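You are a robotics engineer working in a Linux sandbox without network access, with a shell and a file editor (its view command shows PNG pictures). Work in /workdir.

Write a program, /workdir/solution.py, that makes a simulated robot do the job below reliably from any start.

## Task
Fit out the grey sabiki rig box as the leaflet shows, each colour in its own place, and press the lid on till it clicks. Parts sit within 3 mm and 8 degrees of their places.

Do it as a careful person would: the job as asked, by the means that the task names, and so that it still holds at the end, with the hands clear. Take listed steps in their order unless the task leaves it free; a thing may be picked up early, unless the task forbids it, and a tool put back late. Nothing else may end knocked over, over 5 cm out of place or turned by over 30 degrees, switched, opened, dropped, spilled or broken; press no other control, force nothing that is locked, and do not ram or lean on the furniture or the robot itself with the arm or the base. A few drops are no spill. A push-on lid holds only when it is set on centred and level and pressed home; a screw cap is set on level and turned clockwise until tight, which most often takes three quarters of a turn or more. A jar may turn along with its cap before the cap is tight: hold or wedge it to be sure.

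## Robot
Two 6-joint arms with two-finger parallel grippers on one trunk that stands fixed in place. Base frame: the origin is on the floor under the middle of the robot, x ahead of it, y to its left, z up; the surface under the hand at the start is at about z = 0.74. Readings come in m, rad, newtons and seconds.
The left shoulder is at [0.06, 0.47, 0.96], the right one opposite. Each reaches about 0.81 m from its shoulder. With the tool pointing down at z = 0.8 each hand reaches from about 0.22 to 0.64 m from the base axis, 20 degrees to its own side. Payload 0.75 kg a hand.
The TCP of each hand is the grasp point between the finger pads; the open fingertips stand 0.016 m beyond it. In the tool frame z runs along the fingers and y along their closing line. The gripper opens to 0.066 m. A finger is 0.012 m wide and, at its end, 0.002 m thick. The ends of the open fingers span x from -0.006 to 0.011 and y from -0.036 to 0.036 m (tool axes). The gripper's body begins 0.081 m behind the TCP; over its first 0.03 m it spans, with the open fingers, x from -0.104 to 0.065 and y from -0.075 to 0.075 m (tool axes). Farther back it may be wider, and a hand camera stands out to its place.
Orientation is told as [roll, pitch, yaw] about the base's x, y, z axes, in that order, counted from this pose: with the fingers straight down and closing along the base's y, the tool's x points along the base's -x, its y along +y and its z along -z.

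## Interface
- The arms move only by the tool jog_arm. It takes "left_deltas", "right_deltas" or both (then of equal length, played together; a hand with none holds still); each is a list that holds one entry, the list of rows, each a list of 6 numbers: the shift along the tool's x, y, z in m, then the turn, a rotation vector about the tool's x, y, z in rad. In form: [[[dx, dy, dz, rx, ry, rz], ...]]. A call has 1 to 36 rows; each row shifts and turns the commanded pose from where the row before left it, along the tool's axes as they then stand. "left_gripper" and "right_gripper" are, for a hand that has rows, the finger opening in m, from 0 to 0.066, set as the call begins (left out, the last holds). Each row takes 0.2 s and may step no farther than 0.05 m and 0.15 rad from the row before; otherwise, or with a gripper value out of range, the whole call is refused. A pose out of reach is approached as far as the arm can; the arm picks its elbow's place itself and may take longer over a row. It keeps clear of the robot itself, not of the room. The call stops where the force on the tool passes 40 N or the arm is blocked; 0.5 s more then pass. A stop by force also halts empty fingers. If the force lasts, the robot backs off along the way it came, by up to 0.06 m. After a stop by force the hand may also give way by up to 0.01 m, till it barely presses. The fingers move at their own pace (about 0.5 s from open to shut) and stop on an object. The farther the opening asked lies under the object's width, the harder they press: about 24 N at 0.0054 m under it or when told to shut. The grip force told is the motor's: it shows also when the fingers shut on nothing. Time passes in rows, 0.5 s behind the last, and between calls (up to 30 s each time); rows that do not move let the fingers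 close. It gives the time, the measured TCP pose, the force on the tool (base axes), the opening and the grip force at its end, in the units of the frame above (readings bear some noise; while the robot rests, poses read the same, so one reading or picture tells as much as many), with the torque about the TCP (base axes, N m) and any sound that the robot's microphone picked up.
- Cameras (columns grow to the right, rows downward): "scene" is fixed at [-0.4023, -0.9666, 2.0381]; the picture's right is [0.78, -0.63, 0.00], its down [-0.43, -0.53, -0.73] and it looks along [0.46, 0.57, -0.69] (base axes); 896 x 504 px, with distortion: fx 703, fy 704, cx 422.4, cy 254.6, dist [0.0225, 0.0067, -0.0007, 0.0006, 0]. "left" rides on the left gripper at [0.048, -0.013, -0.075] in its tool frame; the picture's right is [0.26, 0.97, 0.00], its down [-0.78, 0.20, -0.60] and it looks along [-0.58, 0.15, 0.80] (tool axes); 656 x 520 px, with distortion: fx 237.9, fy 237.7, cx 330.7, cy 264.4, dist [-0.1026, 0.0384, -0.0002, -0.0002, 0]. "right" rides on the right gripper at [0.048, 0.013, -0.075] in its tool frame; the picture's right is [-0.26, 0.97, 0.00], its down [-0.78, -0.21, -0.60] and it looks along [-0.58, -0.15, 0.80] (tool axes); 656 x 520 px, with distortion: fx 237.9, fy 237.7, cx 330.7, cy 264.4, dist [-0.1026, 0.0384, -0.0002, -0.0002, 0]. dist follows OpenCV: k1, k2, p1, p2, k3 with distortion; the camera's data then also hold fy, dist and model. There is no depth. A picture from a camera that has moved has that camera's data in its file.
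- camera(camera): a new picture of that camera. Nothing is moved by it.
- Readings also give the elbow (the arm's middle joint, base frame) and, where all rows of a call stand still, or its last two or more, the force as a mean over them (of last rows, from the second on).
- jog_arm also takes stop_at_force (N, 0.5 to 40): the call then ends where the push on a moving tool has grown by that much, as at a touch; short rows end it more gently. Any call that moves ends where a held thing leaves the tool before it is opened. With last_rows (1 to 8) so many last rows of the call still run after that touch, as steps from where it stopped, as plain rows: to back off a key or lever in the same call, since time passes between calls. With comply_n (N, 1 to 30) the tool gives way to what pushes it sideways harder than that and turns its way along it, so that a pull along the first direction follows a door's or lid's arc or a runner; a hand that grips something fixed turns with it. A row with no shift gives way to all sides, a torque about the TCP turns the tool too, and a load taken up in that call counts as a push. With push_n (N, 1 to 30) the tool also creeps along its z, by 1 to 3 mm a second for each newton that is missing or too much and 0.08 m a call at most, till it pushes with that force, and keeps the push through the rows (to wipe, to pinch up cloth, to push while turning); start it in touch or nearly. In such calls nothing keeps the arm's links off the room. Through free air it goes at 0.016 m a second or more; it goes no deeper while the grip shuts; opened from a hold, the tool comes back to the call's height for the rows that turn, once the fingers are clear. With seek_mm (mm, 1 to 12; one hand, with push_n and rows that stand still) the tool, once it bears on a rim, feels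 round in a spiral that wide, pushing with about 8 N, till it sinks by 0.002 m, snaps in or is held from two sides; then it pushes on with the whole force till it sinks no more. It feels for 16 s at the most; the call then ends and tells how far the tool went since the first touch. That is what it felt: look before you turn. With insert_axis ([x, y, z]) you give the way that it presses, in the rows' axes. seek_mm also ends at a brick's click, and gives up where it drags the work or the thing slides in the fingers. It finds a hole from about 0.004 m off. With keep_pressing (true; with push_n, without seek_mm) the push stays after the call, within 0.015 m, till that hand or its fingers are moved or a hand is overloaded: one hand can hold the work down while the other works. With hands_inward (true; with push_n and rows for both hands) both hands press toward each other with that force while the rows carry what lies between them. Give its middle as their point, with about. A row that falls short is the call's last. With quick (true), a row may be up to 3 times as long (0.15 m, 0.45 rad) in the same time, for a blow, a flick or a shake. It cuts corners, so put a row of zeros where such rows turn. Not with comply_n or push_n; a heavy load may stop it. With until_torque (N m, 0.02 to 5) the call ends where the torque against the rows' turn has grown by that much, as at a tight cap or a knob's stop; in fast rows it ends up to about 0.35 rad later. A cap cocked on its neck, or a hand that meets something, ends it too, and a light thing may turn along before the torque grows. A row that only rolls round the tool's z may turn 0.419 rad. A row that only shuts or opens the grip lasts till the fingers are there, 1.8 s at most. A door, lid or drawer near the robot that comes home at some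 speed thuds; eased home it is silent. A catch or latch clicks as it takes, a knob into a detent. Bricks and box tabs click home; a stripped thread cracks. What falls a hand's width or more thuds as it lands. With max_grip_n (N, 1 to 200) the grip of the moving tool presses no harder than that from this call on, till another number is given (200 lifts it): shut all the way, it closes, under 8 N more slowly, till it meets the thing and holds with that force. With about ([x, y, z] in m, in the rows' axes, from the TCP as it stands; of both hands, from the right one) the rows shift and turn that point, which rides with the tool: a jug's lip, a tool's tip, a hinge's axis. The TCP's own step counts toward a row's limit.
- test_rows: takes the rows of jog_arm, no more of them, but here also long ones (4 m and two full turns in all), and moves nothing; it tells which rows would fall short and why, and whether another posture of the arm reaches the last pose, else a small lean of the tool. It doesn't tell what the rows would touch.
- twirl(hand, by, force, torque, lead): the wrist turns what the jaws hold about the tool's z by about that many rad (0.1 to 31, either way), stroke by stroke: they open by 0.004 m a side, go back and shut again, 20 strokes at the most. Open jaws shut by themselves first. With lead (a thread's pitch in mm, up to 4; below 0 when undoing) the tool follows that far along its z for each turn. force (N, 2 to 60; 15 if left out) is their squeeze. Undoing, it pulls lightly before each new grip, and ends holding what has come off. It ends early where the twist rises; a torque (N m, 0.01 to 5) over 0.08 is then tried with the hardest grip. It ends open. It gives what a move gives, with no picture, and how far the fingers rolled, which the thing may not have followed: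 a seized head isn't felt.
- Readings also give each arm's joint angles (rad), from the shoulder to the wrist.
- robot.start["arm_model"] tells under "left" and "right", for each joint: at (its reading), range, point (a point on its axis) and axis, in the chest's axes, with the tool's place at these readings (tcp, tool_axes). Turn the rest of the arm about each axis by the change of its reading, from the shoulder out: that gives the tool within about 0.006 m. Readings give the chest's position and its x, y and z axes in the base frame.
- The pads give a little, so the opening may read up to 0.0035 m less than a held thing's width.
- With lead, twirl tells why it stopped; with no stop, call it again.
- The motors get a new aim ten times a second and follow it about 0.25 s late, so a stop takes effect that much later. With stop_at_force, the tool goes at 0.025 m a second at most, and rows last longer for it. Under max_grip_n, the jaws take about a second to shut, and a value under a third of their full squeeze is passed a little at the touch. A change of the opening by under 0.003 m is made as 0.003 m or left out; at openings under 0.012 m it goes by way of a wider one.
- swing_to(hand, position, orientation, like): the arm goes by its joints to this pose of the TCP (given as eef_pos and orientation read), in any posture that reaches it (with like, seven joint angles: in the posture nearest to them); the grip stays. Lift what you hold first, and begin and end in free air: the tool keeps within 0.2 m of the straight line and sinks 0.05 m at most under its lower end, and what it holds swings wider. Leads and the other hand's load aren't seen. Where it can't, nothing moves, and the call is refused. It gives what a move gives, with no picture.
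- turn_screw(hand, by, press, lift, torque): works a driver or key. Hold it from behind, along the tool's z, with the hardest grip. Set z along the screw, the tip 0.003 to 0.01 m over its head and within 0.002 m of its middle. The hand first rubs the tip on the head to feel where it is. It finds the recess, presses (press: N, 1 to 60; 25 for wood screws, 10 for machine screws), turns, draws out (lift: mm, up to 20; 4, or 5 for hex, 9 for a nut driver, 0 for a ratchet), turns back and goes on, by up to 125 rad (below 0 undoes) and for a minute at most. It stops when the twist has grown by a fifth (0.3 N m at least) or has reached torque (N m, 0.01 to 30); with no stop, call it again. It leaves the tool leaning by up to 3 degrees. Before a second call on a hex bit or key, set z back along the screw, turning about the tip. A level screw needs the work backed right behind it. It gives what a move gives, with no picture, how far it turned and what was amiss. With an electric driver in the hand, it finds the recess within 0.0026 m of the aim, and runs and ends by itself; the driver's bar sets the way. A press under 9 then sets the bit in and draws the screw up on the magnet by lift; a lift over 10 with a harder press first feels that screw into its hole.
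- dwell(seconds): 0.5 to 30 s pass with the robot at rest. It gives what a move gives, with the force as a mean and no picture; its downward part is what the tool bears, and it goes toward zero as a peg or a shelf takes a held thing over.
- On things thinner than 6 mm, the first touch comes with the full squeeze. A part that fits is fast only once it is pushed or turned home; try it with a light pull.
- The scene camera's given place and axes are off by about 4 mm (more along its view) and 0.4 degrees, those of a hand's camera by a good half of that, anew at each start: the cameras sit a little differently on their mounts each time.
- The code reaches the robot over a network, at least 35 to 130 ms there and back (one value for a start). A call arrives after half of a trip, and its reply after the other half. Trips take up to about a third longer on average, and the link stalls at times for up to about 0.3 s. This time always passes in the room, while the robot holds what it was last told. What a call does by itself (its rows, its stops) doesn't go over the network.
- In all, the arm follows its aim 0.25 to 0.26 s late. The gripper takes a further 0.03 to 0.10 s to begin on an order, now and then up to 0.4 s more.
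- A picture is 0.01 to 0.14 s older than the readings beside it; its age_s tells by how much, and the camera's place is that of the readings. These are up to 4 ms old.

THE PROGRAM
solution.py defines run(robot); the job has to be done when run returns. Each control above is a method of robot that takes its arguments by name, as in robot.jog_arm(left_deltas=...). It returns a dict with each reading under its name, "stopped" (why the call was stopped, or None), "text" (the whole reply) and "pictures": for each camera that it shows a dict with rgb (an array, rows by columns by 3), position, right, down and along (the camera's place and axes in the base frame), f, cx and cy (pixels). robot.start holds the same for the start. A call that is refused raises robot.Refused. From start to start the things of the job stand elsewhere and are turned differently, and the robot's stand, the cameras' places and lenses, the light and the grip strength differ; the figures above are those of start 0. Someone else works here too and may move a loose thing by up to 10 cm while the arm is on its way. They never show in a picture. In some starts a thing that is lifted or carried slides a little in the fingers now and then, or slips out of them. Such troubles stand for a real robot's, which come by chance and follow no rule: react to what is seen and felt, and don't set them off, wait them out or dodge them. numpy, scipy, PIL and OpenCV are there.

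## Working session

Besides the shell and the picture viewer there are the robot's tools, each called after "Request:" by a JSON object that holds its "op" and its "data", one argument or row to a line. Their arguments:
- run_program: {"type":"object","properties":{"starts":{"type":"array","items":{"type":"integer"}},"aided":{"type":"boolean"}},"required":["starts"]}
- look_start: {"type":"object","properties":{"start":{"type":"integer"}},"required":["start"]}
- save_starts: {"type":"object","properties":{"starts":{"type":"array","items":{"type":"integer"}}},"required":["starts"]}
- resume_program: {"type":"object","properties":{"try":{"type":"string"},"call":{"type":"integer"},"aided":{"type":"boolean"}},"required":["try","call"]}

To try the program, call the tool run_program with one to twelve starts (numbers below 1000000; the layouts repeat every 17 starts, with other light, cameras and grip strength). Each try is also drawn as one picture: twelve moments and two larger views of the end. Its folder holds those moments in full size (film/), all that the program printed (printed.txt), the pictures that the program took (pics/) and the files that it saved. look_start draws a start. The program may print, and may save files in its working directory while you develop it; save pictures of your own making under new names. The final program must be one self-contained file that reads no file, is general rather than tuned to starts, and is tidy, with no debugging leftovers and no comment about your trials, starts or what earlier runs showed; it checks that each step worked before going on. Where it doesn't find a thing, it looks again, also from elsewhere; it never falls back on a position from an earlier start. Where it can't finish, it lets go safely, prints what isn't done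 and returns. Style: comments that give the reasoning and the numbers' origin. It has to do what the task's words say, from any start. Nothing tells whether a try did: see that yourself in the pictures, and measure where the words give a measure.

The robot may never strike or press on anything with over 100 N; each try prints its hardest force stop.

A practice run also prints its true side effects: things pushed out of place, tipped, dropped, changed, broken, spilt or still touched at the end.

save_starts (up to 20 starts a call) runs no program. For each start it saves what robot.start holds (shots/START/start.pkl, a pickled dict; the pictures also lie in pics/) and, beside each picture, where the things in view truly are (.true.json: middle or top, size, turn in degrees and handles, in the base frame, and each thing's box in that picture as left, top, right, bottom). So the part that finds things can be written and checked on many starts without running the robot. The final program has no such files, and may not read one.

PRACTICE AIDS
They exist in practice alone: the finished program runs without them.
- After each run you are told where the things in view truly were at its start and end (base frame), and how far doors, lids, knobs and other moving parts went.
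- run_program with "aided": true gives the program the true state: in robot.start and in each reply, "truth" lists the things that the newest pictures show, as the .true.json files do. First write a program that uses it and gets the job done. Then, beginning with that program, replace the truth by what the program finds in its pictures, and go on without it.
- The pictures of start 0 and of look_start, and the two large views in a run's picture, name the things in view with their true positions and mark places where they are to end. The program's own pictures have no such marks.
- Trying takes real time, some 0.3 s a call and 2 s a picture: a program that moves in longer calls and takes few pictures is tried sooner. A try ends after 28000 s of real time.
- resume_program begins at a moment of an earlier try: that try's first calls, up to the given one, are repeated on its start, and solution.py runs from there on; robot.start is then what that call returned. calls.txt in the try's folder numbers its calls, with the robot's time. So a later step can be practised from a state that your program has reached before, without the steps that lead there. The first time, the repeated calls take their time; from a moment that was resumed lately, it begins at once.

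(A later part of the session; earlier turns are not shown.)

```bash
cd /workdir && cat src/50_arm.py src/60_plan.py
```

```text
# ------------------------------------------------------------------ the arms

JOINTS = [0, 1, 3, 4, 5, 6]         # the third of the seven readings belongs to no joint


def about(axis, angles):
    """Rotation matrices about a coordinate axis (0, 1, 2) for an array of angles."""
    i, j = (axis + 1) % 3, (axis + 2) % 3
    result = np.zeros(np.shape(angles) + (3, 3))
    result[..., axis, axis] = 1
    result[..., i, i] = result[..., j, j] = np.cos(angles)
    result[..., j, i], result[..., i, j] = np.sin(angles), -np.sin(angles)
    return result


class Linkage:
    """The arm as its readings take it to be: waist, shoulder, elbow and a three-axis wrist."""

    def __init__(self, start, side):
        model = start["arm_model"][side]
        shoulder, elbow, wrist, tcp = 1000 * np.array([model["point"][i] for i in (1, 3, 5)] + [model["tcp"]])
        self.shoulder = shoulder + 1000 * np.array(start["chest position"])
        self.upper, self.fore, self.hand = np.linalg.norm([elbow - shoulder, wrist - elbow, tcp - wrist], axis=1)
        self.sense = np.sign(model["axis"][0][2])       # the left arm's rolling joints count the other way
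        outward = about(2, self.sense * model["at"][0])[:, 0]
        self.crank = np.arctan2((elbow - shoulder) @ outward, (elbow - shoulder)[2]) - model["at"][1]
        self.limits = np.array(model["range"])[JOINTS].T

    def forward(self, q):
        q = np.moveaxis(q, -1, 0)
        waist = about(2, self.sense * q[0])
        forearm = waist @ about(1, q[1] + q[2])
        axes = forearm @ about(2, self.sense * q[3]) @ about(1, q[4]) @ about(2, self.sense * q[5])
        result = np.tile(np.eye(4), q.shape[1:] + (1, 1))
        result[..., :3, :3] = axes
        result[..., :3, 3] = (self.shoulder + self.upper * (waist @ about(1, q[1] + self.crank))[..., 2]
                              + self.fore * forearm[..., 2] + self.hand * axes[..., 2])
        return result

    def joints(self, tools):
        """Joint angles with the elbow up; for a pose out of reach, those with the elbow nearly straight."""
        x, y, z = np.moveaxis(tools[..., :3, 3] - self.hand * tools[..., :3, 2] - self.shoulder, -1, 0)
        bend = np.arccos(((x * x + y * y + z * z - self.upper ** 2 - self.fore ** 2)
                          / (2 * self.upper * self.fore)).clip(-1, 0.985))
        waist = np.arctan2(y, x)
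        lift = np.arctan2(np.hypot(x, y), z) - np.arctan2(self.fore * np.sin(bend), self.upper + self.fore * np.cos(bend))
        m = np.swapaxes(about(2, waist) @ about(1, lift + bend), -1, -2) @ tools[..., :3, :3]
        return np.stack([self.sense * waist, lift - self.crank, bend + self.crank,
                         self.sense * np.arctan2(m[..., 1, 2], m[..., 0, 2]), np.arccos(m[..., 2, 2].clip(-1, 1)),
                         self.sense * np.arctan2(m[..., 2, 1], -m[..., 2, 0])], -1)


class Calibration:
    """Where the hand truly is in kit axes for given joint readings, learnt from the pictures.

    A Kalman filter holds 18 errors: of the arm's footing, of each joint's zero and of the hand on the wrist.
    """

    ENCODER = 0.45e-3       # rad; the joints read in steps of 1.5 mrad
    DRIFT = 0.25e-3         # rad per picture, for what the 18 errors do not explain

    def __init__(self, links, kit_in_base, q):
        self.links = links
        self.footing = inverse(kit_in_base) @ pose(links.shoulder)
        self.errors, self.cov = np.zeros(18), np.zeros((18, 18))
        # The hand is degrees off in its bearing but only millimetres in its place, so at a usual
        # posture the errors cancel, except for the 12 mm to which the scene camera finds the kit.
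        cancel = np.eye(18)
        cancel[:3, 3:] = -self._linear(q)[0][:3, 3:]
        root = cancel * np.r_[[12.0] * 3, [0.015] * 3, [0.04] * 6, [3.0] * 3, [0.01] * 3]
        self.cov = self.doubt = root @ root.T

    def _ends(self, errors):
        return nudged(self.footing, errors[:6]) @ pose(-self.links.shoulder), nudged(np.eye(4), errors[12:])

    def tool(self, q, errors=None):
        errors = self.errors if errors is None else errors
        foot, tip = self._ends(errors)
        return foot @ self.links.forward(q + errors[6:12]) @ tip

    def joints(self, tools):
        foot, tip = self._ends(self.errors)
        return self.links.joints(inverse(foot) @ tools @ inverse(tip)) - self.errors[6:12]

    def _linear(self, q):
        """The tool's derivatives by the errors, and the covariance of its pose."""
        now = self.tool(q)
        slopes = np.array([difference(self.tool(q, self.errors + 1e-5 * e), now) for e in np.eye(18)]).T / 1e-5
        by_joints = slopes[:, 6:12]
        return slopes, slopes @ self.cov @ slopes.T + self.ENCODER ** 2 * by_joints @ by_joints.T + spread(0.15, 0.03)

    def spread(self, q):
        return self._linear(q)[1]

    def learn(self, q, match):
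        """Take over a match that was made with spread(q) as its prior."""
        slopes, prior = self._linear(q)
        gain = self.cov @ slopes.T @ np.linalg.inv(prior)
        aim = nudged(self.tool(q), slopes @ gain @ difference(match.pose, self.tool(q)))
        self.errors = self.errors + gain @ difference(match.pose, self.tool(q))
        self.errors = self.errors + gain @ difference(aim, self.tool(q))        # what the linear step left over
        self.cov = self.cov - gain @ (prior - match.cov) @ gain.T
        self.cov[6:12, 6:12] += self.DRIFT ** 2 * np.eye(6)

    def loosen(self, share):
        self.cov = self.cov + share ** 2 * self.doubt


def finger_shape(side):
    """A finger in tool axes with its tip on y = 0, from its outline in the hand's camera.

    Only its outer part is plain enough to be matched; the rest just hides what lies behind it.
    """
    def ring(z, x0, x1, y0, y1):
        return [(x0, side * y0, z), (x1, side * y0, z), (x1, side * y1, z), (x0, side * y1, z)]

    waist = ring(-18, -13.3, 15.6, 3.2, 15.6)
    return Shape([Solid([ring(15.7, -1.2, 8.8, 0, 1.1), waist], (0, 0, 0)),
                  Solid([waist, ring(-52, -26, 23, 6.5, 31)], (0, 0, 0), drawn=False),
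                  Solid([ring(-38, -20, 19, 5.5, 26), ring(-50, -26, 28, 6, 33), ring(-85, -26, 28, 6, 33)],
                        (0, 0, 0), drawn=False)])


FINGERS = {side: finger_shape(side) for side in (-1, 1)}
TIPS = np.array([(3.8, -8, 15.7), (3.8, 8, 15.7)])      # tool axes: two points between the fingertips
WIDE_OPEN = 66.0
TOOL_DOWN = np.diag([-1.0, 1.0, -1.0])


def eased(count):
    """Shares of a way that start and end gently."""
    share = np.arange(1, count + 1) / count
    return (share + share ** 2 * (3 - 2 * share)) / 2


class Arm:
    """One arm, moved in kit axes in spite of its soft, sticky joints.

    A joint rests anywhere within PLAY of its command plus a sag, and when it moves it trails by PLAY.
    So commands lead by that much. PLAY is from step tests; the sag is learnt anew at each move.
    """

    PLAY = 1e-3 * np.array([3.5, 17, 9, 1, 4.5, 3])
    LEAST_TURN = 0.012      # rad; the arm does not follow a smaller change of its commanded bearing
    TURN_ERROR = 0.6        # mm that the fingers typically end off after a larger one

    def __init__(self, robot, side):
        self.robot, self.side = robot, side
        self.links = Linkage(robot.start, side)
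        self.calibration, self.random = None, np.random.default_rng(0)
        # Parked, the hand hangs over its own end of the board, out of the other's way.
        self.parked = self.links.joints(pose((300, 330 if side == "left" else -330, 1000), TOOL_DOWN))
        self.sag = 1e-3 * np.array([0, 9, -3, 5, 4, 0])
        self.read(robot.start)
        self.aim = self.links.forward(self.q - self.sag)        # the commanded pose, in the base frame
        told = pose(1000 * np.array(robot.start[side + "_eef_pos"]),
                    Rotation.from_euler("xyz", robot.start[side + "_orientation"]).as_matrix() @ TOOL_DOWN)
        self.mount = inverse(told) @ View(robot.start["pictures"][side]).told
        self.load = None        # the part in the fingers,
        self.in_hand = None     # its pose in tool axes
        self.width = self.held_gap = None       # its width between the pads, and what the opening reads on it

    def read(self, reply):
        self.reply = reply
        self.q = np.array(reply[self.side + "_joint angles"])[JOINTS]
        self.gap = 1000 * reply[self.side + "_finger_gap"]

    @property
    def tool(self):
        return self.calibration.tool(self.q)

    def fingers(self, tool):
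        return [Body(shape, tool @ pose(side * self.gap / 2 * Y)) for side, shape in FINGERS.items()]

    def carried(self, tool):
        """The fingers and what they hold."""
        return self.fingers(tool) + ([Body(self.load.shape, tool @ self.in_hand)] if self.load else [])

    def swing(self, q):
        """Go to a posture by an absolute command, after which the commanded pose is known for sure."""
        aim = self.links.forward(q)
        angles = Rotation.from_matrix(aim[:3, :3] @ TOOL_DOWN).as_euler("xyz")
        self.read(self.robot.swing_to(hand=self.side, position=(aim[:3, 3] / 1000).tolist(),
                                      orientation=angles.tolist(), like=np.insert(q, 2, 0).tolist()))
        self.aim = aim

    def send(self, aims, opening=None, **options):
        """Command these poses one after the other. Returns why the arm stopped short, or None."""
        rows, before = [], self.aim
        for aim in aims:
            way = difference(aim, before)
            count = int(max(np.linalg.norm(way[:3]) / 49, np.linalg.norm(way[3:]) / 0.147)) + 1
            for _ in range(count):
                rows.append(np.r_[way[:3] @ before[:3, :3] / 1000, way[3:] @ before[:3, :3]] / count)
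                before = nudged(before, way / count)
        if opening is not None:
            options[self.side + "_gripper"] = float(np.clip(opening, 0, WIDE_OPEN)) / 1000
        for first in range(0, len(rows), 36):
            self.read(self.robot.jog_arm(**{self.side + "_deltas": [np.array(rows[first:first + 36]).tolist()]}, **options))
            if self.reply["stopped"]:
                self.aim = self.links.forward(self.q - self.sag)
                return self.reply["stopped"]
        self.aim = before
        return None

    def _leading(self, goal, now, command):
        """The joint command that brings the joints from now to the goal."""
        return np.where(np.abs(goal - now) < 0.4e-3, command, goal - self.sag + self.PLAY * np.sign(goal - now))

    def _learn_sag(self, before, last_way):
        lag = self.q - self.links.joints(self.aim)
        moved = (np.abs(self.q - before) > 2.5e-3) & (last_way * (self.q - before) > 0)
        sag = np.where(moved, lag + self.PLAY * np.sign(last_way), self.sag.clip(lag - self.PLAY, lag + self.PLAY))
        self.sag += 0.7 * (sag - self.sag)

    def follow(self, tools, **options):
        """Go through these tool poses in free air, one a row."""
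        before = now = self.q
        command, aims, way = self.links.joints(self.aim), [], np.zeros(6)
        for goal in self.calibration.joints(np.array(tools)):
            command = self._leading(goal, now, command)
            aims.append(self.links.forward(command))
            moving = np.abs(goal - now) >= 0.4e-3
            way, now = np.where(moving, goal - now, way), np.where(moving, goal, now)
        stopped = self.send(aims + aims[-1:], **options)
        if not stopped:
            self._learn_sag(before, way)
        return stopped

    def _expected(self, aims):
        """Where the joints come to rest under these commands."""
        middle = self.links.joints(aims) + self.sag
        return self.q.clip(middle - self.PLAY, middle + self.PLAY)

    def _aim_for(self, goal, points):
        """The command that brings the points (tool axes) nearest to where the goal has them.

        Any change of the commanded bearing comes out some mrad wrong, so a mere shift is preferred.
        The best one is sought by trial, since joints that stay within their play do not move at all.
        """
        turned = self.links.forward(self._leading(self.calibration.joints(goal), self.q, self.links.joints(self.aim)))
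        points = np.c_[np.vstack([points, points.mean(0) - 60 * Z]), np.ones(len(points) + 1)].T
        best, least = turned[:3, 3] + self.links.hand * (self.aim - turned)[:3, 2], np.inf
        for reach in (4, 2, 0.8, 0.3):
            aims = np.tile(self.aim, (400, 1, 1))
            aims[:, :3, 3] = best + reach * self.random.normal(size=(400, 3)) * (np.arange(400) > 0)[:, None]
            off = ((self.calibration.tool(self._expected(aims)) - goal) @ points)[:, :3] * [[1], [1], [0.4]]
            cost = np.sqrt((off ** 2).sum(1).mean(1)) + 0.02 * np.linalg.norm(aims[:, :3, 3] - self.aim[:3, 3], axis=1)
            best, least = aims[cost.argmin(), :3, 3], np.sqrt((off[cost.argmin()] ** 2).sum(0).mean())
        if least < self.TURN_ERROR or np.linalg.norm(difference(turned, self.aim)[3:]) < self.LEAST_TURN:
            return pose(best, self.aim[:3, :3])
        return turned

    def shift(self, goal, points=TIPS, pace=8.0, touching=False, **options):
        """A short straight move, at about 'pace' mm a row."""
        before, way = self.q, difference(goal, self.tool)
        final = self._aim_for(goal, points)
        moves = self._expected(final) - before
        count = int(max(np.linalg.norm(way[:3]) / pace, np.linalg.norm(way[3:]) / 0.1)) + 1
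        # Joints that turn round first take up their play; that is done at once, the rest evenly.
        first = self.links.forward(self.links.joints(final) - moves)
        rest = difference(first, final)
        if np.array_equal(final[:3, :3], self.aim[:3, :3]):
            rest = np.r_[rest[:3] + self.links.hand * (final - first)[:3, 2], 0, 0, 0]
        aims = [nudged(final, (1 - share) * rest) for share in np.arange(1, count + 1) / count]
        stopped = self.send(aims + [final], **options)
        if not stopped and not touching:
            self._learn_sag(before, moves)
        return stopped

    def miss(self, goal, points):
        """The farthest that any of the points (tool axes) lies from where the goal has it: sideways, and in height."""
        off = carry(self.tool, points) - carry(goal, points)
        return np.linalg.norm(off[:, :2], axis=1).max(), np.abs(off[:, 2]).max()

    def settle(self, goal, points, within, tries=5):
        """Correct the pose by the joint readings till the points lie within so many mm of their goals."""
        for _ in range(tries):
            sideways, height = self.miss(goal, points)
            if sideways <= within and height <= within + 0.8:
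                return True
            self.shift(goal, points)
        return self.miss(goal, points)[0] <= within

    def set_fingers(self, opening, **options):
        self.send([self.aim] * 2, opening, **options)


# ------------------------------------------------------------------ room for the hand

class Terrain:
    """The height of whatever stands on the table, on a grid of 1 mm in kit axes."""

    CORNER, SIZE = np.array([-320, -600]), (720, 1200)

    def __init__(self, bodies, base=None):
        self.heights = np.full(self.SIZE, TABLE_Z, np.float32) if base is None else base.heights.copy()
        self._grown = {}
        for body in bodies:
            for solid in body.shape.solids:
                self._add(solid, body.pose)

    def _add(self, solid, where):
        corners = carry(where, solid.corners)[:, :2] - self.CORNER
        low, high = np.floor(corners.min(0)).clip(0, self.SIZE).astype(int), np.ceil(corners.max(0) + 1).clip(0, self.SIZE).astype(int)
        x, y = np.ogrid[low[0]:high[0], low[1]:high[1]]
        normals = solid.normals @ where[:3, :3].T
        offsets = solid.offsets + normals @ where[:3, 3] - normals[:, :2] @ self.CORNER
        top, bottom = np.full((x.size, y.size), np.inf), np.full((x.size, y.size), -np.inf)
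        for (a, b, c), offset in zip(normals, offsets):
            # Steep faces are pushed out by a third of a cell, so that thin plates leave no gaps.
            limit = (offset + 0.3 * np.hypot(a, b) - a * x - b * y) / (c if abs(c) > 1e-6 else 1e-6)
            top, bottom = (top, np.maximum(bottom, limit)) if c < -1e-6 else (np.minimum(top, limit), bottom)
        patch = self.heights[low[0]:high[0], low[1]:high[1]]
        patch[:] = np.where(top > bottom, np.maximum(patch, top), patch)

    def grown(self, margin):
        if margin not in self._grown:
            offsets = np.arange(-int(margin), int(margin) + 1)
            disc = (np.hypot(*np.meshgrid(offsets, offsets)) <= margin).astype(np.uint8)
            self._grown[margin] = cv2.dilate(self.heights, disc)
        return self._grown[margin]

    def under(self, points, margin):
        """The greatest height within the margin of each point."""
        cells = np.rint(points[..., :2] - self.CORNER).astype(np.int32)
        return self.grown(margin)[cells[..., 0].clip(0, self.SIZE[0] - 1), cells[..., 1].clip(0, self.SIZE[1] - 1)]

    def room(self, poses, points, margin):
        """For each pose, how far the points that it carries stay above the terrain."""
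        placed = points.astype(np.float32) @ np.swapaxes(poses[:, :3, :3], 1, 2).astype(np.float32) + poses[:, None, :3, 3].astype(np.float32)
        return (placed[..., 2] - self.under(placed, margin)).min(1)


def finger_points(opening, width):
    """Points on both fingers when open, and on their tips when shut on this width."""
    points = []
    for back in (0, 2.5, 5, 8, 12, 17, 23, 30, 38, 47, 57, 68):
        xs = np.linspace(-1.2 - 0.36 * back, 8.8 + 0.2 * back + 6 * (back > 55), 4 + int(back > 10) + int(back > 25))
        points += [(x, opening / 2 + 1.1 + 0.43 * back, 15.7 - back) for x in xs]
        points += [(x, width / 2 + 0.1 * back + 0.5, 15.7 - back) for x in xs[[0, -1]]]
    return np.vstack([points, np.multiply(points, [1, -1, 1])])


def body_points():
    """Points on the gripper's body, within the robot's data and as the scene camera shows it.

    The fingers' rail is wide but shallow; the camera stands out in front and a narrow housing behind.
    """
    points = [(x, y, z) for x, z in ((-32, -111), (-32, -81), (-16, -81), (0, -81), (16, -81), (32, -81), (32, -111))
              for y in np.linspace(-75, 75, 11)]
    points += [(x, y, z) for x, z in ((42, -74), (58, -66), (68, -76), (68, -95)) for y in np.linspace(-28, 28, 5)]
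    points += [(x, y, z) for x, z in ((-62, -110), (-76, -104), (-90, -98), (-104, -92), (-110, -104), (-116, -118))
               for y in np.linspace(-24, 24, 4)]
    points += [(60 * np.cos(a), 60 * np.sin(a), z) for a in np.arange(12) * np.pi / 6 for z in (-150, -200, -240)]
    return np.array(points)


BODY_POINTS = body_points()

# From roomy to tight: the gap at each side of the part, the gap around the fingers, and a cost.
FITS = ((7, 5, 0), (5, 3.5, 0.1), (3.5, 2.5, 0.3), (2.5, 1.5, 0.7), (2, 0.9, 1.5))
TRAVEL_Z = 72       # above all that stands on the board; the lid's handle is the highest at 62


def opening_for(width, gap):
    return min(max(width + 2 * gap, 13), WIDE_OPEN)     # the fingers reach less than 12 mm only by a detour


def posture_cost(arm, tools):
    q = arm.calibration.joints(tools)
    low, high = arm.links.limits
    allowed = ((q > low + 0.12) & (q < high - 0.12)).all(1) & (q[:, 2] > 0.55) & (q[:, 4] > 0.3)
    # Near a straight elbow or wrist, small moves of the hand need large ones of the joints.
    cost = 4 * (0.9 - q[:, 2]).clip(0) ** 2 + 4 * (0.6 - q[:, 4]).clip(0) ** 2 + 0.02 * np.abs(q[:, 5])
    return np.where(allowed, cost, np.inf)


def rate(arm, terrain, tools, width, spare=0):
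    """The cost of having the hand at each of these poses around a part, and the opening to use there."""
    cost = posture_cost(arm, tools) + 0.5 * (np.arccos(-tools[:, 2, 2].clip(-1, 1)) / (45 * DEG)) ** 2
    cost += 1.5 * (tools[:, 2, :3] @ arm.mount[:3, 2] + 0.75).clip(0) ** 2      # a camera that looks down sees best
    opening = np.zeros(len(tools))
    rows = np.flatnonzero(np.isfinite(cost))
    overhead = pose(40 * Z) @ tools[rows]
    room = terrain.room(tools[rows], BODY_POINTS, 9)
    cost[rows] += np.where((room > 3) & np.isfinite(posture_cost(arm, overhead)), (1 - room / 20).clip(0) ** 2, np.inf)
    rows = np.flatnonzero(np.isfinite(cost))
    for gap, margin, price in FITS:
        lifted = raised(np.eye(4), spare) @ tools[rows]
        fits = terrain.room(lifted, finger_points(opening_for(width, gap), width), margin) > 0.8
        cost[rows[fits]] += price
        opening[rows[fits]] = opening_for(width, gap)
        rows = rows[~fits]
    cost[rows] = np.inf
    return cost, opening


def rate_grips(arm, terrain, part, poses, spare=0):
    """The cost of each of the part's grips (columns) at each of its poses (rows)."""
    cost = np.full((len(poses), len(part.grips)), np.inf)
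    ups = poses[:, 2, :3]
    # The hand comes straight down, so the fingers have to close about level, and it leans 60 degrees at most.
    fair = (ups @ part.grips[:, :3, 2].T < -0.49) & (np.abs(ups @ part.grips[:, :3, 1].T) < 0.3) & clear_grips(part)
    for width in np.unique(part.widths):
        rows, columns = np.nonzero(fair & (part.widths == width))
        if len(rows):
            tools = poses[rows] @ part.grips[columns]
            keys = np.rint(tools[:, :3].reshape(-1, 12) * np.tile([200, 200, 200, 5], 3) + 0.123) @ np.sqrt(np.arange(2, 14) + 0.37)
            _, firsts, copies = np.unique(keys, return_index=True, return_inverse=True)
            cost[rows, columns] = rate(arm, terrain, tools[firsts], width, spare)[0][copies] + part.grip_costs[columns] / 2
    return cost


@functools.cache
def clear_grips(part):
    """Which grips keep the gripper's body 4 mm off the part itself."""
    points = BODY_POINTS @ np.swapaxes(part.grips[:, :3, :3], 1, 2) + part.grips[:, None, :3, 3]
    low, high = part.shape.corners.min(0) - 4, part.shape.corners.max(0) + 4
    near = ((points > low) & (points < high)).all(-1)
    inside = np.zeros_like(near)
    for solid in part.shape.solids:
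        inside[near] |= (points[near] @ solid.normals.T - solid.offsets < 4).all(-1)
    return ~inside.any(1)


class Route:
    """The cheapest way of a part to its place: with one grip, or set down and taken anew up to twice."""

    REGRIP = 2.0

    def __init__(self, part, arms, terrain):
        self.part, self.arms, self.terrain = part, arms, terrain
        self.berths = [part.berth.at(where) for where in part.place @ part.twins]
        # A part from a holder keeps the bearing that it has there, which is the leaflet's.
        self.to_go = np.where(np.arange(len(self.berths)) > 0, 0.4 * bool(part.homes), 0.0)
        self.finals = len(self.berths)
        self.placing = self._rate(self.berths, part.spare)
        self.widened = False

    def _rate(self, berths, spare):
        poses = np.array([berth.pose for berth in berths])
        return np.array([rate_grips(arm, self.terrain, self.part, poses, spare) for arm in self.arms])

    def _free_spots(self):
        """The four roomiest spots on the bare board."""
        bare = cv2.distanceTransform((np.abs(self.terrain.heights) < 0.5).astype(np.uint8), cv2.DIST_L2, 5)
        for _ in range(4):
            cell = np.unravel_index(bare.argmax(), bare.shape)
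            yield np.r_[cell + Terrain.CORNER, 0], bare[cell]
            cv2.circle(bare, (int(cell[1]), int(cell[0])), 80, 0, -1)

    def _add_stops(self):
        part, stops = self.part, []
        for berth in part.relays:
            if self.terrain.under(berth.pose[:3, 3], 0) < berth.pose[2, 3] - 8:     # no other part sits there
                stops += [berth.at(where) for where in berth.pose @ part.twins]
        if not part.relays or part.host is not None:
            for spot_at, room in self._free_spots():
                stops += [Berth(pose(spot_at) @ spin @ rest, 0) for rest in part.rests() for spin in spins(Z, 24)
                          if np.linalg.norm((rest[:3, :3] @ part.half)[:2]) + 5 < room]
        self.widened = True
        if not stops:
            return
        costs = self._rate(stops, 0)
        self.berths += stops
        self.placing = np.concatenate([self.placing, costs], 1)
        self.to_go = np.r_[self.to_go, np.full(len(stops), np.inf)]
        for _ in range(2):
            self.to_go[self.finals:] = self.REGRIP + (costs + self._onward()[:, None]).min((0, 2))

    def _onward(self):
        """For each arm and grip, the cost of all that follows the pick."""
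        return (self.placing + self.to_go[:, None]).min(1)

    def pick(self, favoured=None):
        """The arm and the number of the grip to take the part with from where it is now, or None."""
        cost = self._rate([Berth(self.part.pose, 0)], 0)[:, 0]
        if favoured is not None:
            cost[self.arms.index(favoured[0]), favoured[1]] -= 0.5
        if (cost + self._onward()).min() > self.REGRIP + 0.5 and not self.widened:
            self._add_stops()
        total = cost + self._onward()
        arm, grip = np.unravel_index(total.argmin(), total.shape)
        self.cost = total.min()
        return (self.arms[arm], grip) if np.isfinite(total.min()) else None

    def berth_for(self, arm, in_hand, width):
        """The berth to bring the part to as it sits in the hand, and whether that is its place; or None."""
        tools = np.array([berth.pose for berth in self.berths]) @ inverse(in_hand)
        total = self.to_go.copy()
        for rows, spare in ((slice(self.finals), self.part.spare), (slice(self.finals, None), 0)):
            total[rows] += rate(arm, self.terrain, tools[rows], width, spare)[0]
        total[(tools[:, 2, 2] > -0.45) | (np.abs(tools[:, 2, 1]) > 0.3)] = np.inf
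        if np.isfinite(total.min()):
            return self.berths[total.argmin()], total.argmin() < self.finals
        if not self.widened:
            self._add_stops()
            return self.berth_for(arm, in_hand, width)
        return None
```

```bash
cd /workdir && cat src/70_find.py src/80_bench.py src/85_work.py
```

```text
# ------------------------------------------------------------------ finding things

def locate_kit(view, kit):
    """The kit's pose in the base frame from the scene camera, or None. The view is left in kit axes."""
    # It lies within the arms' reach on the table, whose top is at 740 mm, and faces the robot.
    seeds = [pose((450, y, 740 - TABLE_Z), rotation(Z * yaw * DEG)) for y in (0, -90, 90) for yaw in range(-30, 31, 10)]
    view.pose = view.told
    best = max((align(view, [Body(kit.shape, seed)], [], seed, spread((60, 60, 5), (0.3, 0.3, 4))) for seed in seeds),
               key=lambda match: match.score)
    view.pose = inverse(best.pose) @ view.told
    if fit_camera(view, [kit], [], np.eye(4), spread(6, 0.5)).score < 0.25:
        return None
    return view.told @ inverse(view.pose)


def locate_easel(view, kit):
    """The leaflet's easel, which stands somewhere behind the board, or None."""
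    shape = easel_shape()
    best = max((fit_body(view, Body(shape, pose((165, y, TABLE_Z + 1))), [kit], spread((25, 40, 0.5), (0.1, 0.3, 6)))
                for y in (-120, -40, 40, 120)), key=lambda match: match.score)
    return Body(shape, best.pose) if best.score > 0.35 else None


class Tints:
    """Tells how much the pixels of a view look like a colour, in the light that the kit is seen in."""

    PITCH = 4       # px between the rays that sample the known bodies

    def __init__(self, view, bodies):
        self.view = view
        columns, rows = (np.arange((self.PITCH - 1) / 2, size, self.PITCH) for size in view.size)
        pixels = np.stack(np.meshgrid(columns, rows), -1)
        _, colour, owner = cast(bodies + view.hand, view.eye, view.rays(pixels.reshape(-1, 2)))
        seen = view.colours(pixels.reshape(-1, 2))
        board = (colour == BOARD).all(1)
        self.gain = np.median(seen[board] / colour[board], 0) if board.sum() > 30 else np.ones(3)
        self.logs = np.log(cv2.GaussianBlur(view.rgb, (0, 0), 0.7) + DARK)
        self.expected = np.log(np.minimum(colour * self.gain, 255) + DARK).reshape(pixels.shape[:2] + (3,)).astype(np.float32)
        hidden = cv2.dilate((owner >= len(bodies)).reshape(pixels.shape[:2]).astype(np.float32), np.ones((3, 3)))
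        self.free = 1 - cv2.resize(hidden, tuple(view.size))

    def _likeness(self, logs, colour):
        ratio = logs - np.log(np.minimum(self.gain * colour, 255) + DARK).astype(np.float32)
        shade = ratio.mean(-1)
        tint = ((ratio - shade[..., None]) ** 2).sum(-1)
        # Shadows and side faces are darker by up to half; strong colours vary the most in their tint.
        width = 0.1 + 0.12 * np.log(colour + DARK).std()
        return (1 / (1 + tint / width ** 2 + ((shade + 0.2) / 0.45) ** 2) ** 1.5).astype(np.float32)

    def like(self, colour):
        return self._likeness(self.logs, colour) * self.free

    def new(self, colour):
        """The likeness, played down where a known body of that colour is expected."""
        return self.like(colour) * (1 - 0.6 * cv2.resize(self._likeness(self.expected, colour), tuple(self.view.size)))


def resting(shift, yaw, lean=0.5, height=0.4):
    """The covariance of a part that stands on something level."""
    return spread((shift, shift, height), (lean, lean, yaw))


def search(view, part, others, terrain):
    return None
# ------------------------------------------------------------------ the bench

class Setback(Exception):
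    """Something did not go as planned."""


class Bench:
    """What is known of the table and the arms, and the looks and trips that it takes to keep that up."""

    def __init__(self, robot):
        self.robot, self.kit = robot, Body(kit_shape())
        self.parts = [part for group in leaflet_steps() for part in group]
        self.arms = [Arm(robot, side) for side in ("right", "left")]
        self.fixtures, self.ground = [self.kit], None
        self.working = None     # the arm that is out over the board

    def standing(self, *but):
        but += tuple(arm.load for arm in self.arms)
        return [part for part in self.parts if part.pose is not None and part not in but]

    def around(self, *but):
        return self.fixtures + self.standing(*but)

    def terrain(self, *but):
        return Terrain(self.standing(*but), self.ground)

    # -- getting ready

    def picture(self, camera):
        reply = self.robot.camera(camera=camera)
        for arm in self.arms:
            if arm.side + "_joint angles" in reply:
                arm.read(reply)
        return View(reply["pictures"][camera])

    def fit_mount(self, arm):
        """Find where the camera sits on the hand from the outline of the fingers, wide open and nearly shut."""
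        cov = spread(2.2, 0.2)      # the makers' figures
        for opening in (20, WIDE_OPEN):
            arm.set_fingers(opening)
            view = self.picture(arm.side)
            view.pose = arm.mount
            match = fit_camera(view, arm.fingers(np.eye(4)), [], arm.mount, cov)
            if match.score > 0.4:
                arm.mount, cov = match.pose, match.cov

    def get_ready(self):
        view = View(self.robot.start["pictures"]["scene"])
        for arm in self.arms:
            arm.swing(arm.parked)
        kit_in_base = locate_kit(view, self.kit)
        if kit_in_base is None:
            view = self.picture("scene")
            kit_in_base = locate_kit(view, self.kit)
        if kit_in_base is None:
            raise Setback("the box is not to be seen")
        easel = locate_easel(view, self.kit)
        self.fixtures += [easel] if easel else []
        self.ground = Terrain(self.fixtures)
        for arm in self.arms:
            self.fit_mount(arm)
            arm.calibration = Calibration(arm.links, kit_in_base, arm.q)

    # -- looking

    def look(self, arm):
        """A picture of the hand's camera, placed by the kit in it. The arm's calibration learns from it."""
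        view = self.picture(arm.side)
        trials = []
        for doubt in (0, 0.1, 0.4):
            calibration = copy.copy(arm.calibration)
            calibration.loosen(doubt)
            tool = calibration.tool(arm.q)
            view.pose = tool @ arm.mount
            match = fit_camera(view, [self.kit], self.around()[1:], tool, calibration.spread(arm.q), arm.carried(tool))
            trials.append((match.score - 0.08 * len(trials), match, calibration))
            if match.score > 0.5:
                break
        _, match, calibration = max(trials, key=lambda trial: trial[0])
        view.score = match.score
        if match.score > 0.3:
            calibration.learn(arm.q, match)
            arm.calibration = calibration
            arm.q = calibration.joints(match.pose)      # finer than the joints read
        view.pose, view.hand = arm.tool @ arm.mount, arm.carried(arm.tool)
        return view

    def see(self, view, part, *covs):
        """Bring a part's pose up to date. A wider covariance has to earn its place by a better match."""
        best, bar = None, part.least_score
        for cov in covs:
            match = fit_body(view, part, self.around(part), cov, view.hand)
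            if match.score > bar and match.count >= 20:
                best, bar = match, match.score + 0.06
        if best:
            part.pose = best.pose
        return best is not None

    def see_load(self, arm, view):
        """Bring the pose of the part in the fingers up to date: the pads leave it free only in their own plane."""
        tool = arm.tool
        body = Body(arm.load.shape, tool @ arm.in_hand)
        lever = body.pose[:3, 3] - carry(tool, PAD)
        best, bar = None, arm.load.least_score
        for shift, angle in (((0.6, 0.3, 0.6), (0.7, 1.5, 0.7)), ((4, 0.4, 4), (1, 8, 1))):
            match = fit_body(view, body, self.around(), spread(shift, angle, tool, lever), arm.fingers(tool))
            if match.score > bar and match.count >= 15:
                best, bar = match, match.score + 0.06
        if best:
            arm.in_hand = inverse(tool) @ best.pose
            view.hand = arm.carried(tool)
        return best is not None

    # -- trips

    def travel(self, arm, goal, opening=None):
        """Go up, across above everything, and down to a pose of the tool."""
        if self.working not in (None, arm):
            self.park()
        self.working = arm
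        points = np.vstack([BODY_POINTS, finger_points(max(arm.gap, opening or 0), 0)]
                           + ([carry(arm.in_hand, arm.load.shape.points[::4])] if arm.load else []))
        start, terrain = arm.tool, self.terrain()
        q_from, q_to = arm.calibration.joints(np.array([start, goal]))
        distance = np.linalg.norm((goal - start)[:2, 3])
        # The bearing goes the way of the joints, so that the wrist never meets its stops.
        shares = np.r_[0, eased(int(max(distance / 32, np.abs(q_to - q_from).max() / 0.11)) + 2)]
        path = np.array([pose(start[:3, 3] + share * (goal - start)[:3, 3],
                              arm.calibration.tool(q_from + share * (q_to - q_from))[:3, :3]) for share in shares])
        path[0], path[-1] = start, goal
        lifts = (8 - terrain.room(path, points, 9)).clip(0)
        if distance > 25:
            lifts = np.maximum(lifts, [TRAVEL_Z - carry(tool, points)[:, 2].min() for tool in path])
        heights = path[:, 2, 3] + lifts
        # One crest and no dips, since the arm cuts corners.
        heights = np.minimum(np.maximum.accumulate(heights), np.maximum.accumulate(heights[::-1])[::-1])
        heights = np.maximum(heights, np.maximum(np.r_[heights[1:], 0], np.r_[0, heights[:-1]]))
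        path[:, 2, 3] = heights
        self.check(arm, arm.follow(upright_leg(start, path[0]) + list(path[1:]) + upright_leg(path[-1], goal), opening=opening))

    def check(self, arm, stopped):
        if arm.load and arm.gap < arm.held_gap - 1.5:
            arm.load.pose, arm.load = None, None
            raise Setback("it slipped out of the fingers")
        if stopped:
            raise Setback(stopped)

    def park(self):
        arm = self.working
        if arm is not None:
            self.travel(arm, arm.calibration.tool(arm.parked))
            self.working = None

    def look_at(self, arm, spot, distance):
        """A view with the spot in the upper part of the picture, which the fingers leave free; None if out of reach."""
        for lean in range(0, 50, 5):
            tool = pose(spot, rotation(-lean * DEG * Y) @ TOOL_DOWN) @ pose(-arm.mount[:3, 3] * [1, 1, 0] - distance * Z)
            if posture_cost(arm, tool[None])[0] < 0.1 and tool[0, 3] < 20:
                self.travel(arm, tool, WIDE_OPEN)
                return self.look(arm)
        return None

    def sort_winders(self, view):
        """Tell which winder stands where in their stand, by the colours of their flanges."""
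        winders = [part for part in self.parts if "winder" in part.name]
        for winder, home in zip(winders, winders[0].homes):
            winder.pose = home.pose
        tints = Tints(view, self.around())
        pixels = np.stack(np.meshgrid(*(np.arange(0, size, 2) for size in view.size)), -1).reshape(-1, 2)
        _, colour, owner = cast(winders + self.fixtures + view.hand, view.eye, view.rays(pixels))
        flanges = [pixels[(owner == i) & (unit(colour) @ unit(winder.colour) > 0.999)] for i, winder in enumerate(winders)]
        if min(map(len, flanges)) < 10:
            return False
        votes = np.array([[lookup(like, flange).mean() for flange in flanges]
                          for like in (tints.like(winder.colour) for winder in winders)])
        self.votes = votes
        for winder, slot in zip(winders, linear_sum_assignment(-np.log(votes))[1]):
            winder.pose = winder.homes[slot].pose
        return True

    def survey(self):
        for part in self.parts:
            if len(part.homes) == 1:
                part.pose = part.homes[0].pose
        right, left = self.arms
        views = [self.look_at(left, (x, y, 0), distance) for x, y, distance in ((-100, 200, 220), (STAND_X, 250, 130))]
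        self.sort_winders(views[-1])
        views += [self.look_at(right, (x, y, 0), 220) for x, y in ((-135, -250), (0, -250), (125, -220), (110, -30), (-125, 0))]
        self.views = views


def upright_leg(start, end):
    """Poses on a straight way up or down, at about 15 mm a row."""
    rise = end[2, 3] - start[2, 3]
    return [raised(start, share * rise) for share in eased(int(abs(rise) / 15) + 1)] + [end] if abs(rise) > 0.5 else []
# ------------------------------------------------------------------ taking and placing

def in_place(part):
    """Within the task's 3 mm and 8 degrees, less what the camera may be off."""
    if part.pose is None:
        return False
    distance, angle = part.error(part.pose, part.place)
    return distance < 2.6 and angle < 6.5


def clear_of(terrain, tool, opening, height):
    """The tool's pose raised till the fingers stand this high over all that is near them."""
    return raised(tool, max(height - terrain.room(tool[None], finger_points(opening, 0), 5)[0], 0))


def approach(bench, part):
    """Bring open fingers just above a grip on the part. Returns the route, the arm and the grip's number."""
    choice = None
    for _ in range(6):
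        if part.pose is None:
            bench.find(part)
        route = Route(part, bench.arms, bench.terrain(part))
        choice = route.pick(choice)
        if choice is None:
            raise Setback("the fingers have no room around it")
        arm, grip = choice
        for height in (28, 5):
            planned = part.pose
            goal = planned @ part.grips[grip]
            opening = rate(arm, route.terrain, goal[None], part.widths[grip])[1][0]
            if not opening:
                break
            above = clear_of(bench.terrain(), goal, opening, height)
            if height > 10:
                bench.travel(arm, above, opening)
            else:
                bench.check(arm, arm.shift(above, opening=opening))
                arm.settle(above, TIPS, 1.0)
            view = bench.look(arm)
            if not bench.see(view, part, resting(1.5, 2, 1), resting(6, 10, 3, 1)):
                part.pose = None
                bench.find(part, view)
                break
            distance, angle = part.error(part.pose, planned)
            if distance > height / 2 or angle > height:
                break
        else:
            return route, arm, grip
    raise Setback("it is never where it was last seen")


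def take(bench, part):
    route, arm, grip = approach(bench, part)
    goal, width = part.pose @ part.grips[grip], part.widths[grip]
    above = raised(goal, arm.tool[2, 3] - goal[2, 3])
    arm.settle(above, TIPS, max((arm.gap - width) / 8, 0.6))
    bench.check(arm, arm.shift(goal, pace=6, touching=True))
    arm.settle(goal, TIPS, 1.2, tries=2)
    if arm.miss(goal, TIPS)[1] > 4:
        raise Setback("a finger came down on something")
    opening = arm.gap
    arm.set_fingers(0, max_grip_n=part.squeeze)
    if not width - 4.5 < arm.gap < width + 2.5 or arm.gap < 0.6:
        gap = arm.gap
        arm.set_fingers(opening)
        raise Setback(f"the fingers shut to {gap:.1f} mm on {width:.1f} mm")

    # The pads centre the part and square it up; along them it stays as the picture shows it.
    view = bench.look(arm)
    bench.see(view, part, resting(1.5, 3, 2))
    slid = inverse(arm.tool) @ part.pose @ part.grips[grip] @ pose(PAD)
    in_plane = pose(slid[:3, 3] * [1, 0, 1], rotation(rotvec(slid) * Y))
    arm.load, arm.width, arm.held_gap = part, width, arm.gap
    arm.in_hand = in_plane @ pose(-PAD) @ inverse(part.grips[grip])
    bench.check(arm, arm.shift(raised(arm.tool, 18), pace=5, touching=True))
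    return route, arm


class Setting:
    """Sets the part that an arm holds into a berth."""

    def __init__(self, bench, arm, route, berth, final):
        self.bench, self.arm, self.route, self.berth, self.part = bench, arm, route, berth, arm.load
        self.host = self.part.host if final else None
        self.spare = self.part.spare if final else 0
        self.seat = inverse(self.host.pose) @ berth.pose if self.host else berth.pose
        self.in_hand = arm.in_hand

    @property
    def target(self):
        """The berth's pose; a round part keeps the spin that it has."""
        target = self.host.pose @ self.seat if self.host else self.seat
        return self.part.twin_nearest(target, self.arm.tool @ self.arm.in_hand)

    def tool_at(self, offset):
        return nudged(self.target, offset) @ inverse(self.arm.in_hand)

    @property
    def points(self):
        """The corners of the part's underside, in tool axes."""
        corners = self.part.half * np.array(list(itertools.product((-1, 1), repeat=3)))
        return carry(self.arm.in_hand, corners[np.argsort(corners @ self.target[2, :3])[:4]])

    def look(self):
        """Returns False if the part has slid so far that the plan has to be made anew."""
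        view = self.bench.look(self.arm)
        self.bench.see_load(self.arm, view)
        if self.host:
            self.bench.see(view, self.host, resting(0.5, 0.5, 0.3, 0.2))
        distance, angle = self.part.error(self.arm.in_hand, self.in_hand)
        return distance < 4 and angle < 6

    def line_up(self):
        arm = self.arm
        self.bench.travel(arm, nudged(self.berth.pose, self.berth.aims[0] + step(z=14)) @ inverse(arm.in_hand))
        if not self.look():
            return False
        for aim in self.berth.aims:
            for _ in range(5):
                arm.settle(self.tool_at(aim), self.points, 0.45)
                self.bench.check(arm, None)
                if not self.look():
                    return False
                sideways, height = arm.miss(self.tool_at(aim), self.points)
                if sideways < self.part.slack and height < 2:
                    break
        return True

    def slide(self, offset):
        """Go down to a step of the way in. Returns False if the part stays sitting on something."""
        arm = self.arm
        for push in (0, 2.5, 5):
            self.bench.check(arm, arm.shift(self.tool_at(offset + step(z=-push)), self.points, pace=3, touching=True))
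            if (carry(arm.tool, self.points) - carry(self.tool_at(offset), self.points))[:, 2].mean() < 1.8:
                return True
        return False

    def lowest(self):
        """How low the fingers can take the part, and how far they can open there."""
        for height in np.r_[-0.5, np.arange(0.5, self.spare + 1)]:
            tool = self.tool_at(step(z=max(height, 0)))
            opening = rate(self.arm, self.route.terrain, tool[None], self.arm.width)[1][0]
            if opening:
                return height, opening
        return self.spare - 0.5, opening_for(self.arm.width, FITS[-1][0])

    def go_in(self):
        height, self.opening = self.lowest()
        slides = [offset for offset in self.berth.slides if offset[2] > height + 2]
        if all(self.slide(offset) for offset in slides + [step(z=height)]):
            return True
        self.bench.check(self.arm, self.arm.shift(self.tool_at(self.berth.aims[-1] + step(z=3)), pace=5, touching=True))
        return False

    def let_go(self):
        arm, part, bench = self.arm, self.part, self.bench
        part.pose = self.target
        arm.set_fingers(self.opening)
        arm.load = None
        bench.check(arm, arm.shift(clear_of(bench.terrain(), arm.tool, self.opening, 15), pace=6, touching=True))
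        view = bench.look(arm)
        if not bench.see(view, part, resting(1, 1.5, 1.5, 1), spread(4, 8)):
            part.pose = None


def put(bench, arm, route):
    for _ in range(5):
        choice = route.berth_for(arm, arm.in_hand, arm.width)
        if choice is None:
            break
        setting = Setting(bench, arm, route, *choice)
        if setting.line_up() and setting.go_in():
            setting.let_go()
            return
    raise Setback("it does not go in")


def fit(bench, part):
    """Bring a part to its place. Returns whether it is seen to be there."""
    for _ in range(6):
        if in_place(part):
            return True
        try:
            route, arm = take(bench, part)
            put(bench, arm, route)
        except Setback as setback:
            print(f"{part.name}: {setback}")
            if any(arm.load for arm in bench.arms):
                raise
    return in_place(part)


def run(robot):
    bench = Bench(robot)
    bench.get_ready()
    bench.survey()
    for part in bench.parts:
        fit(bench, part)
    bench.park()
```

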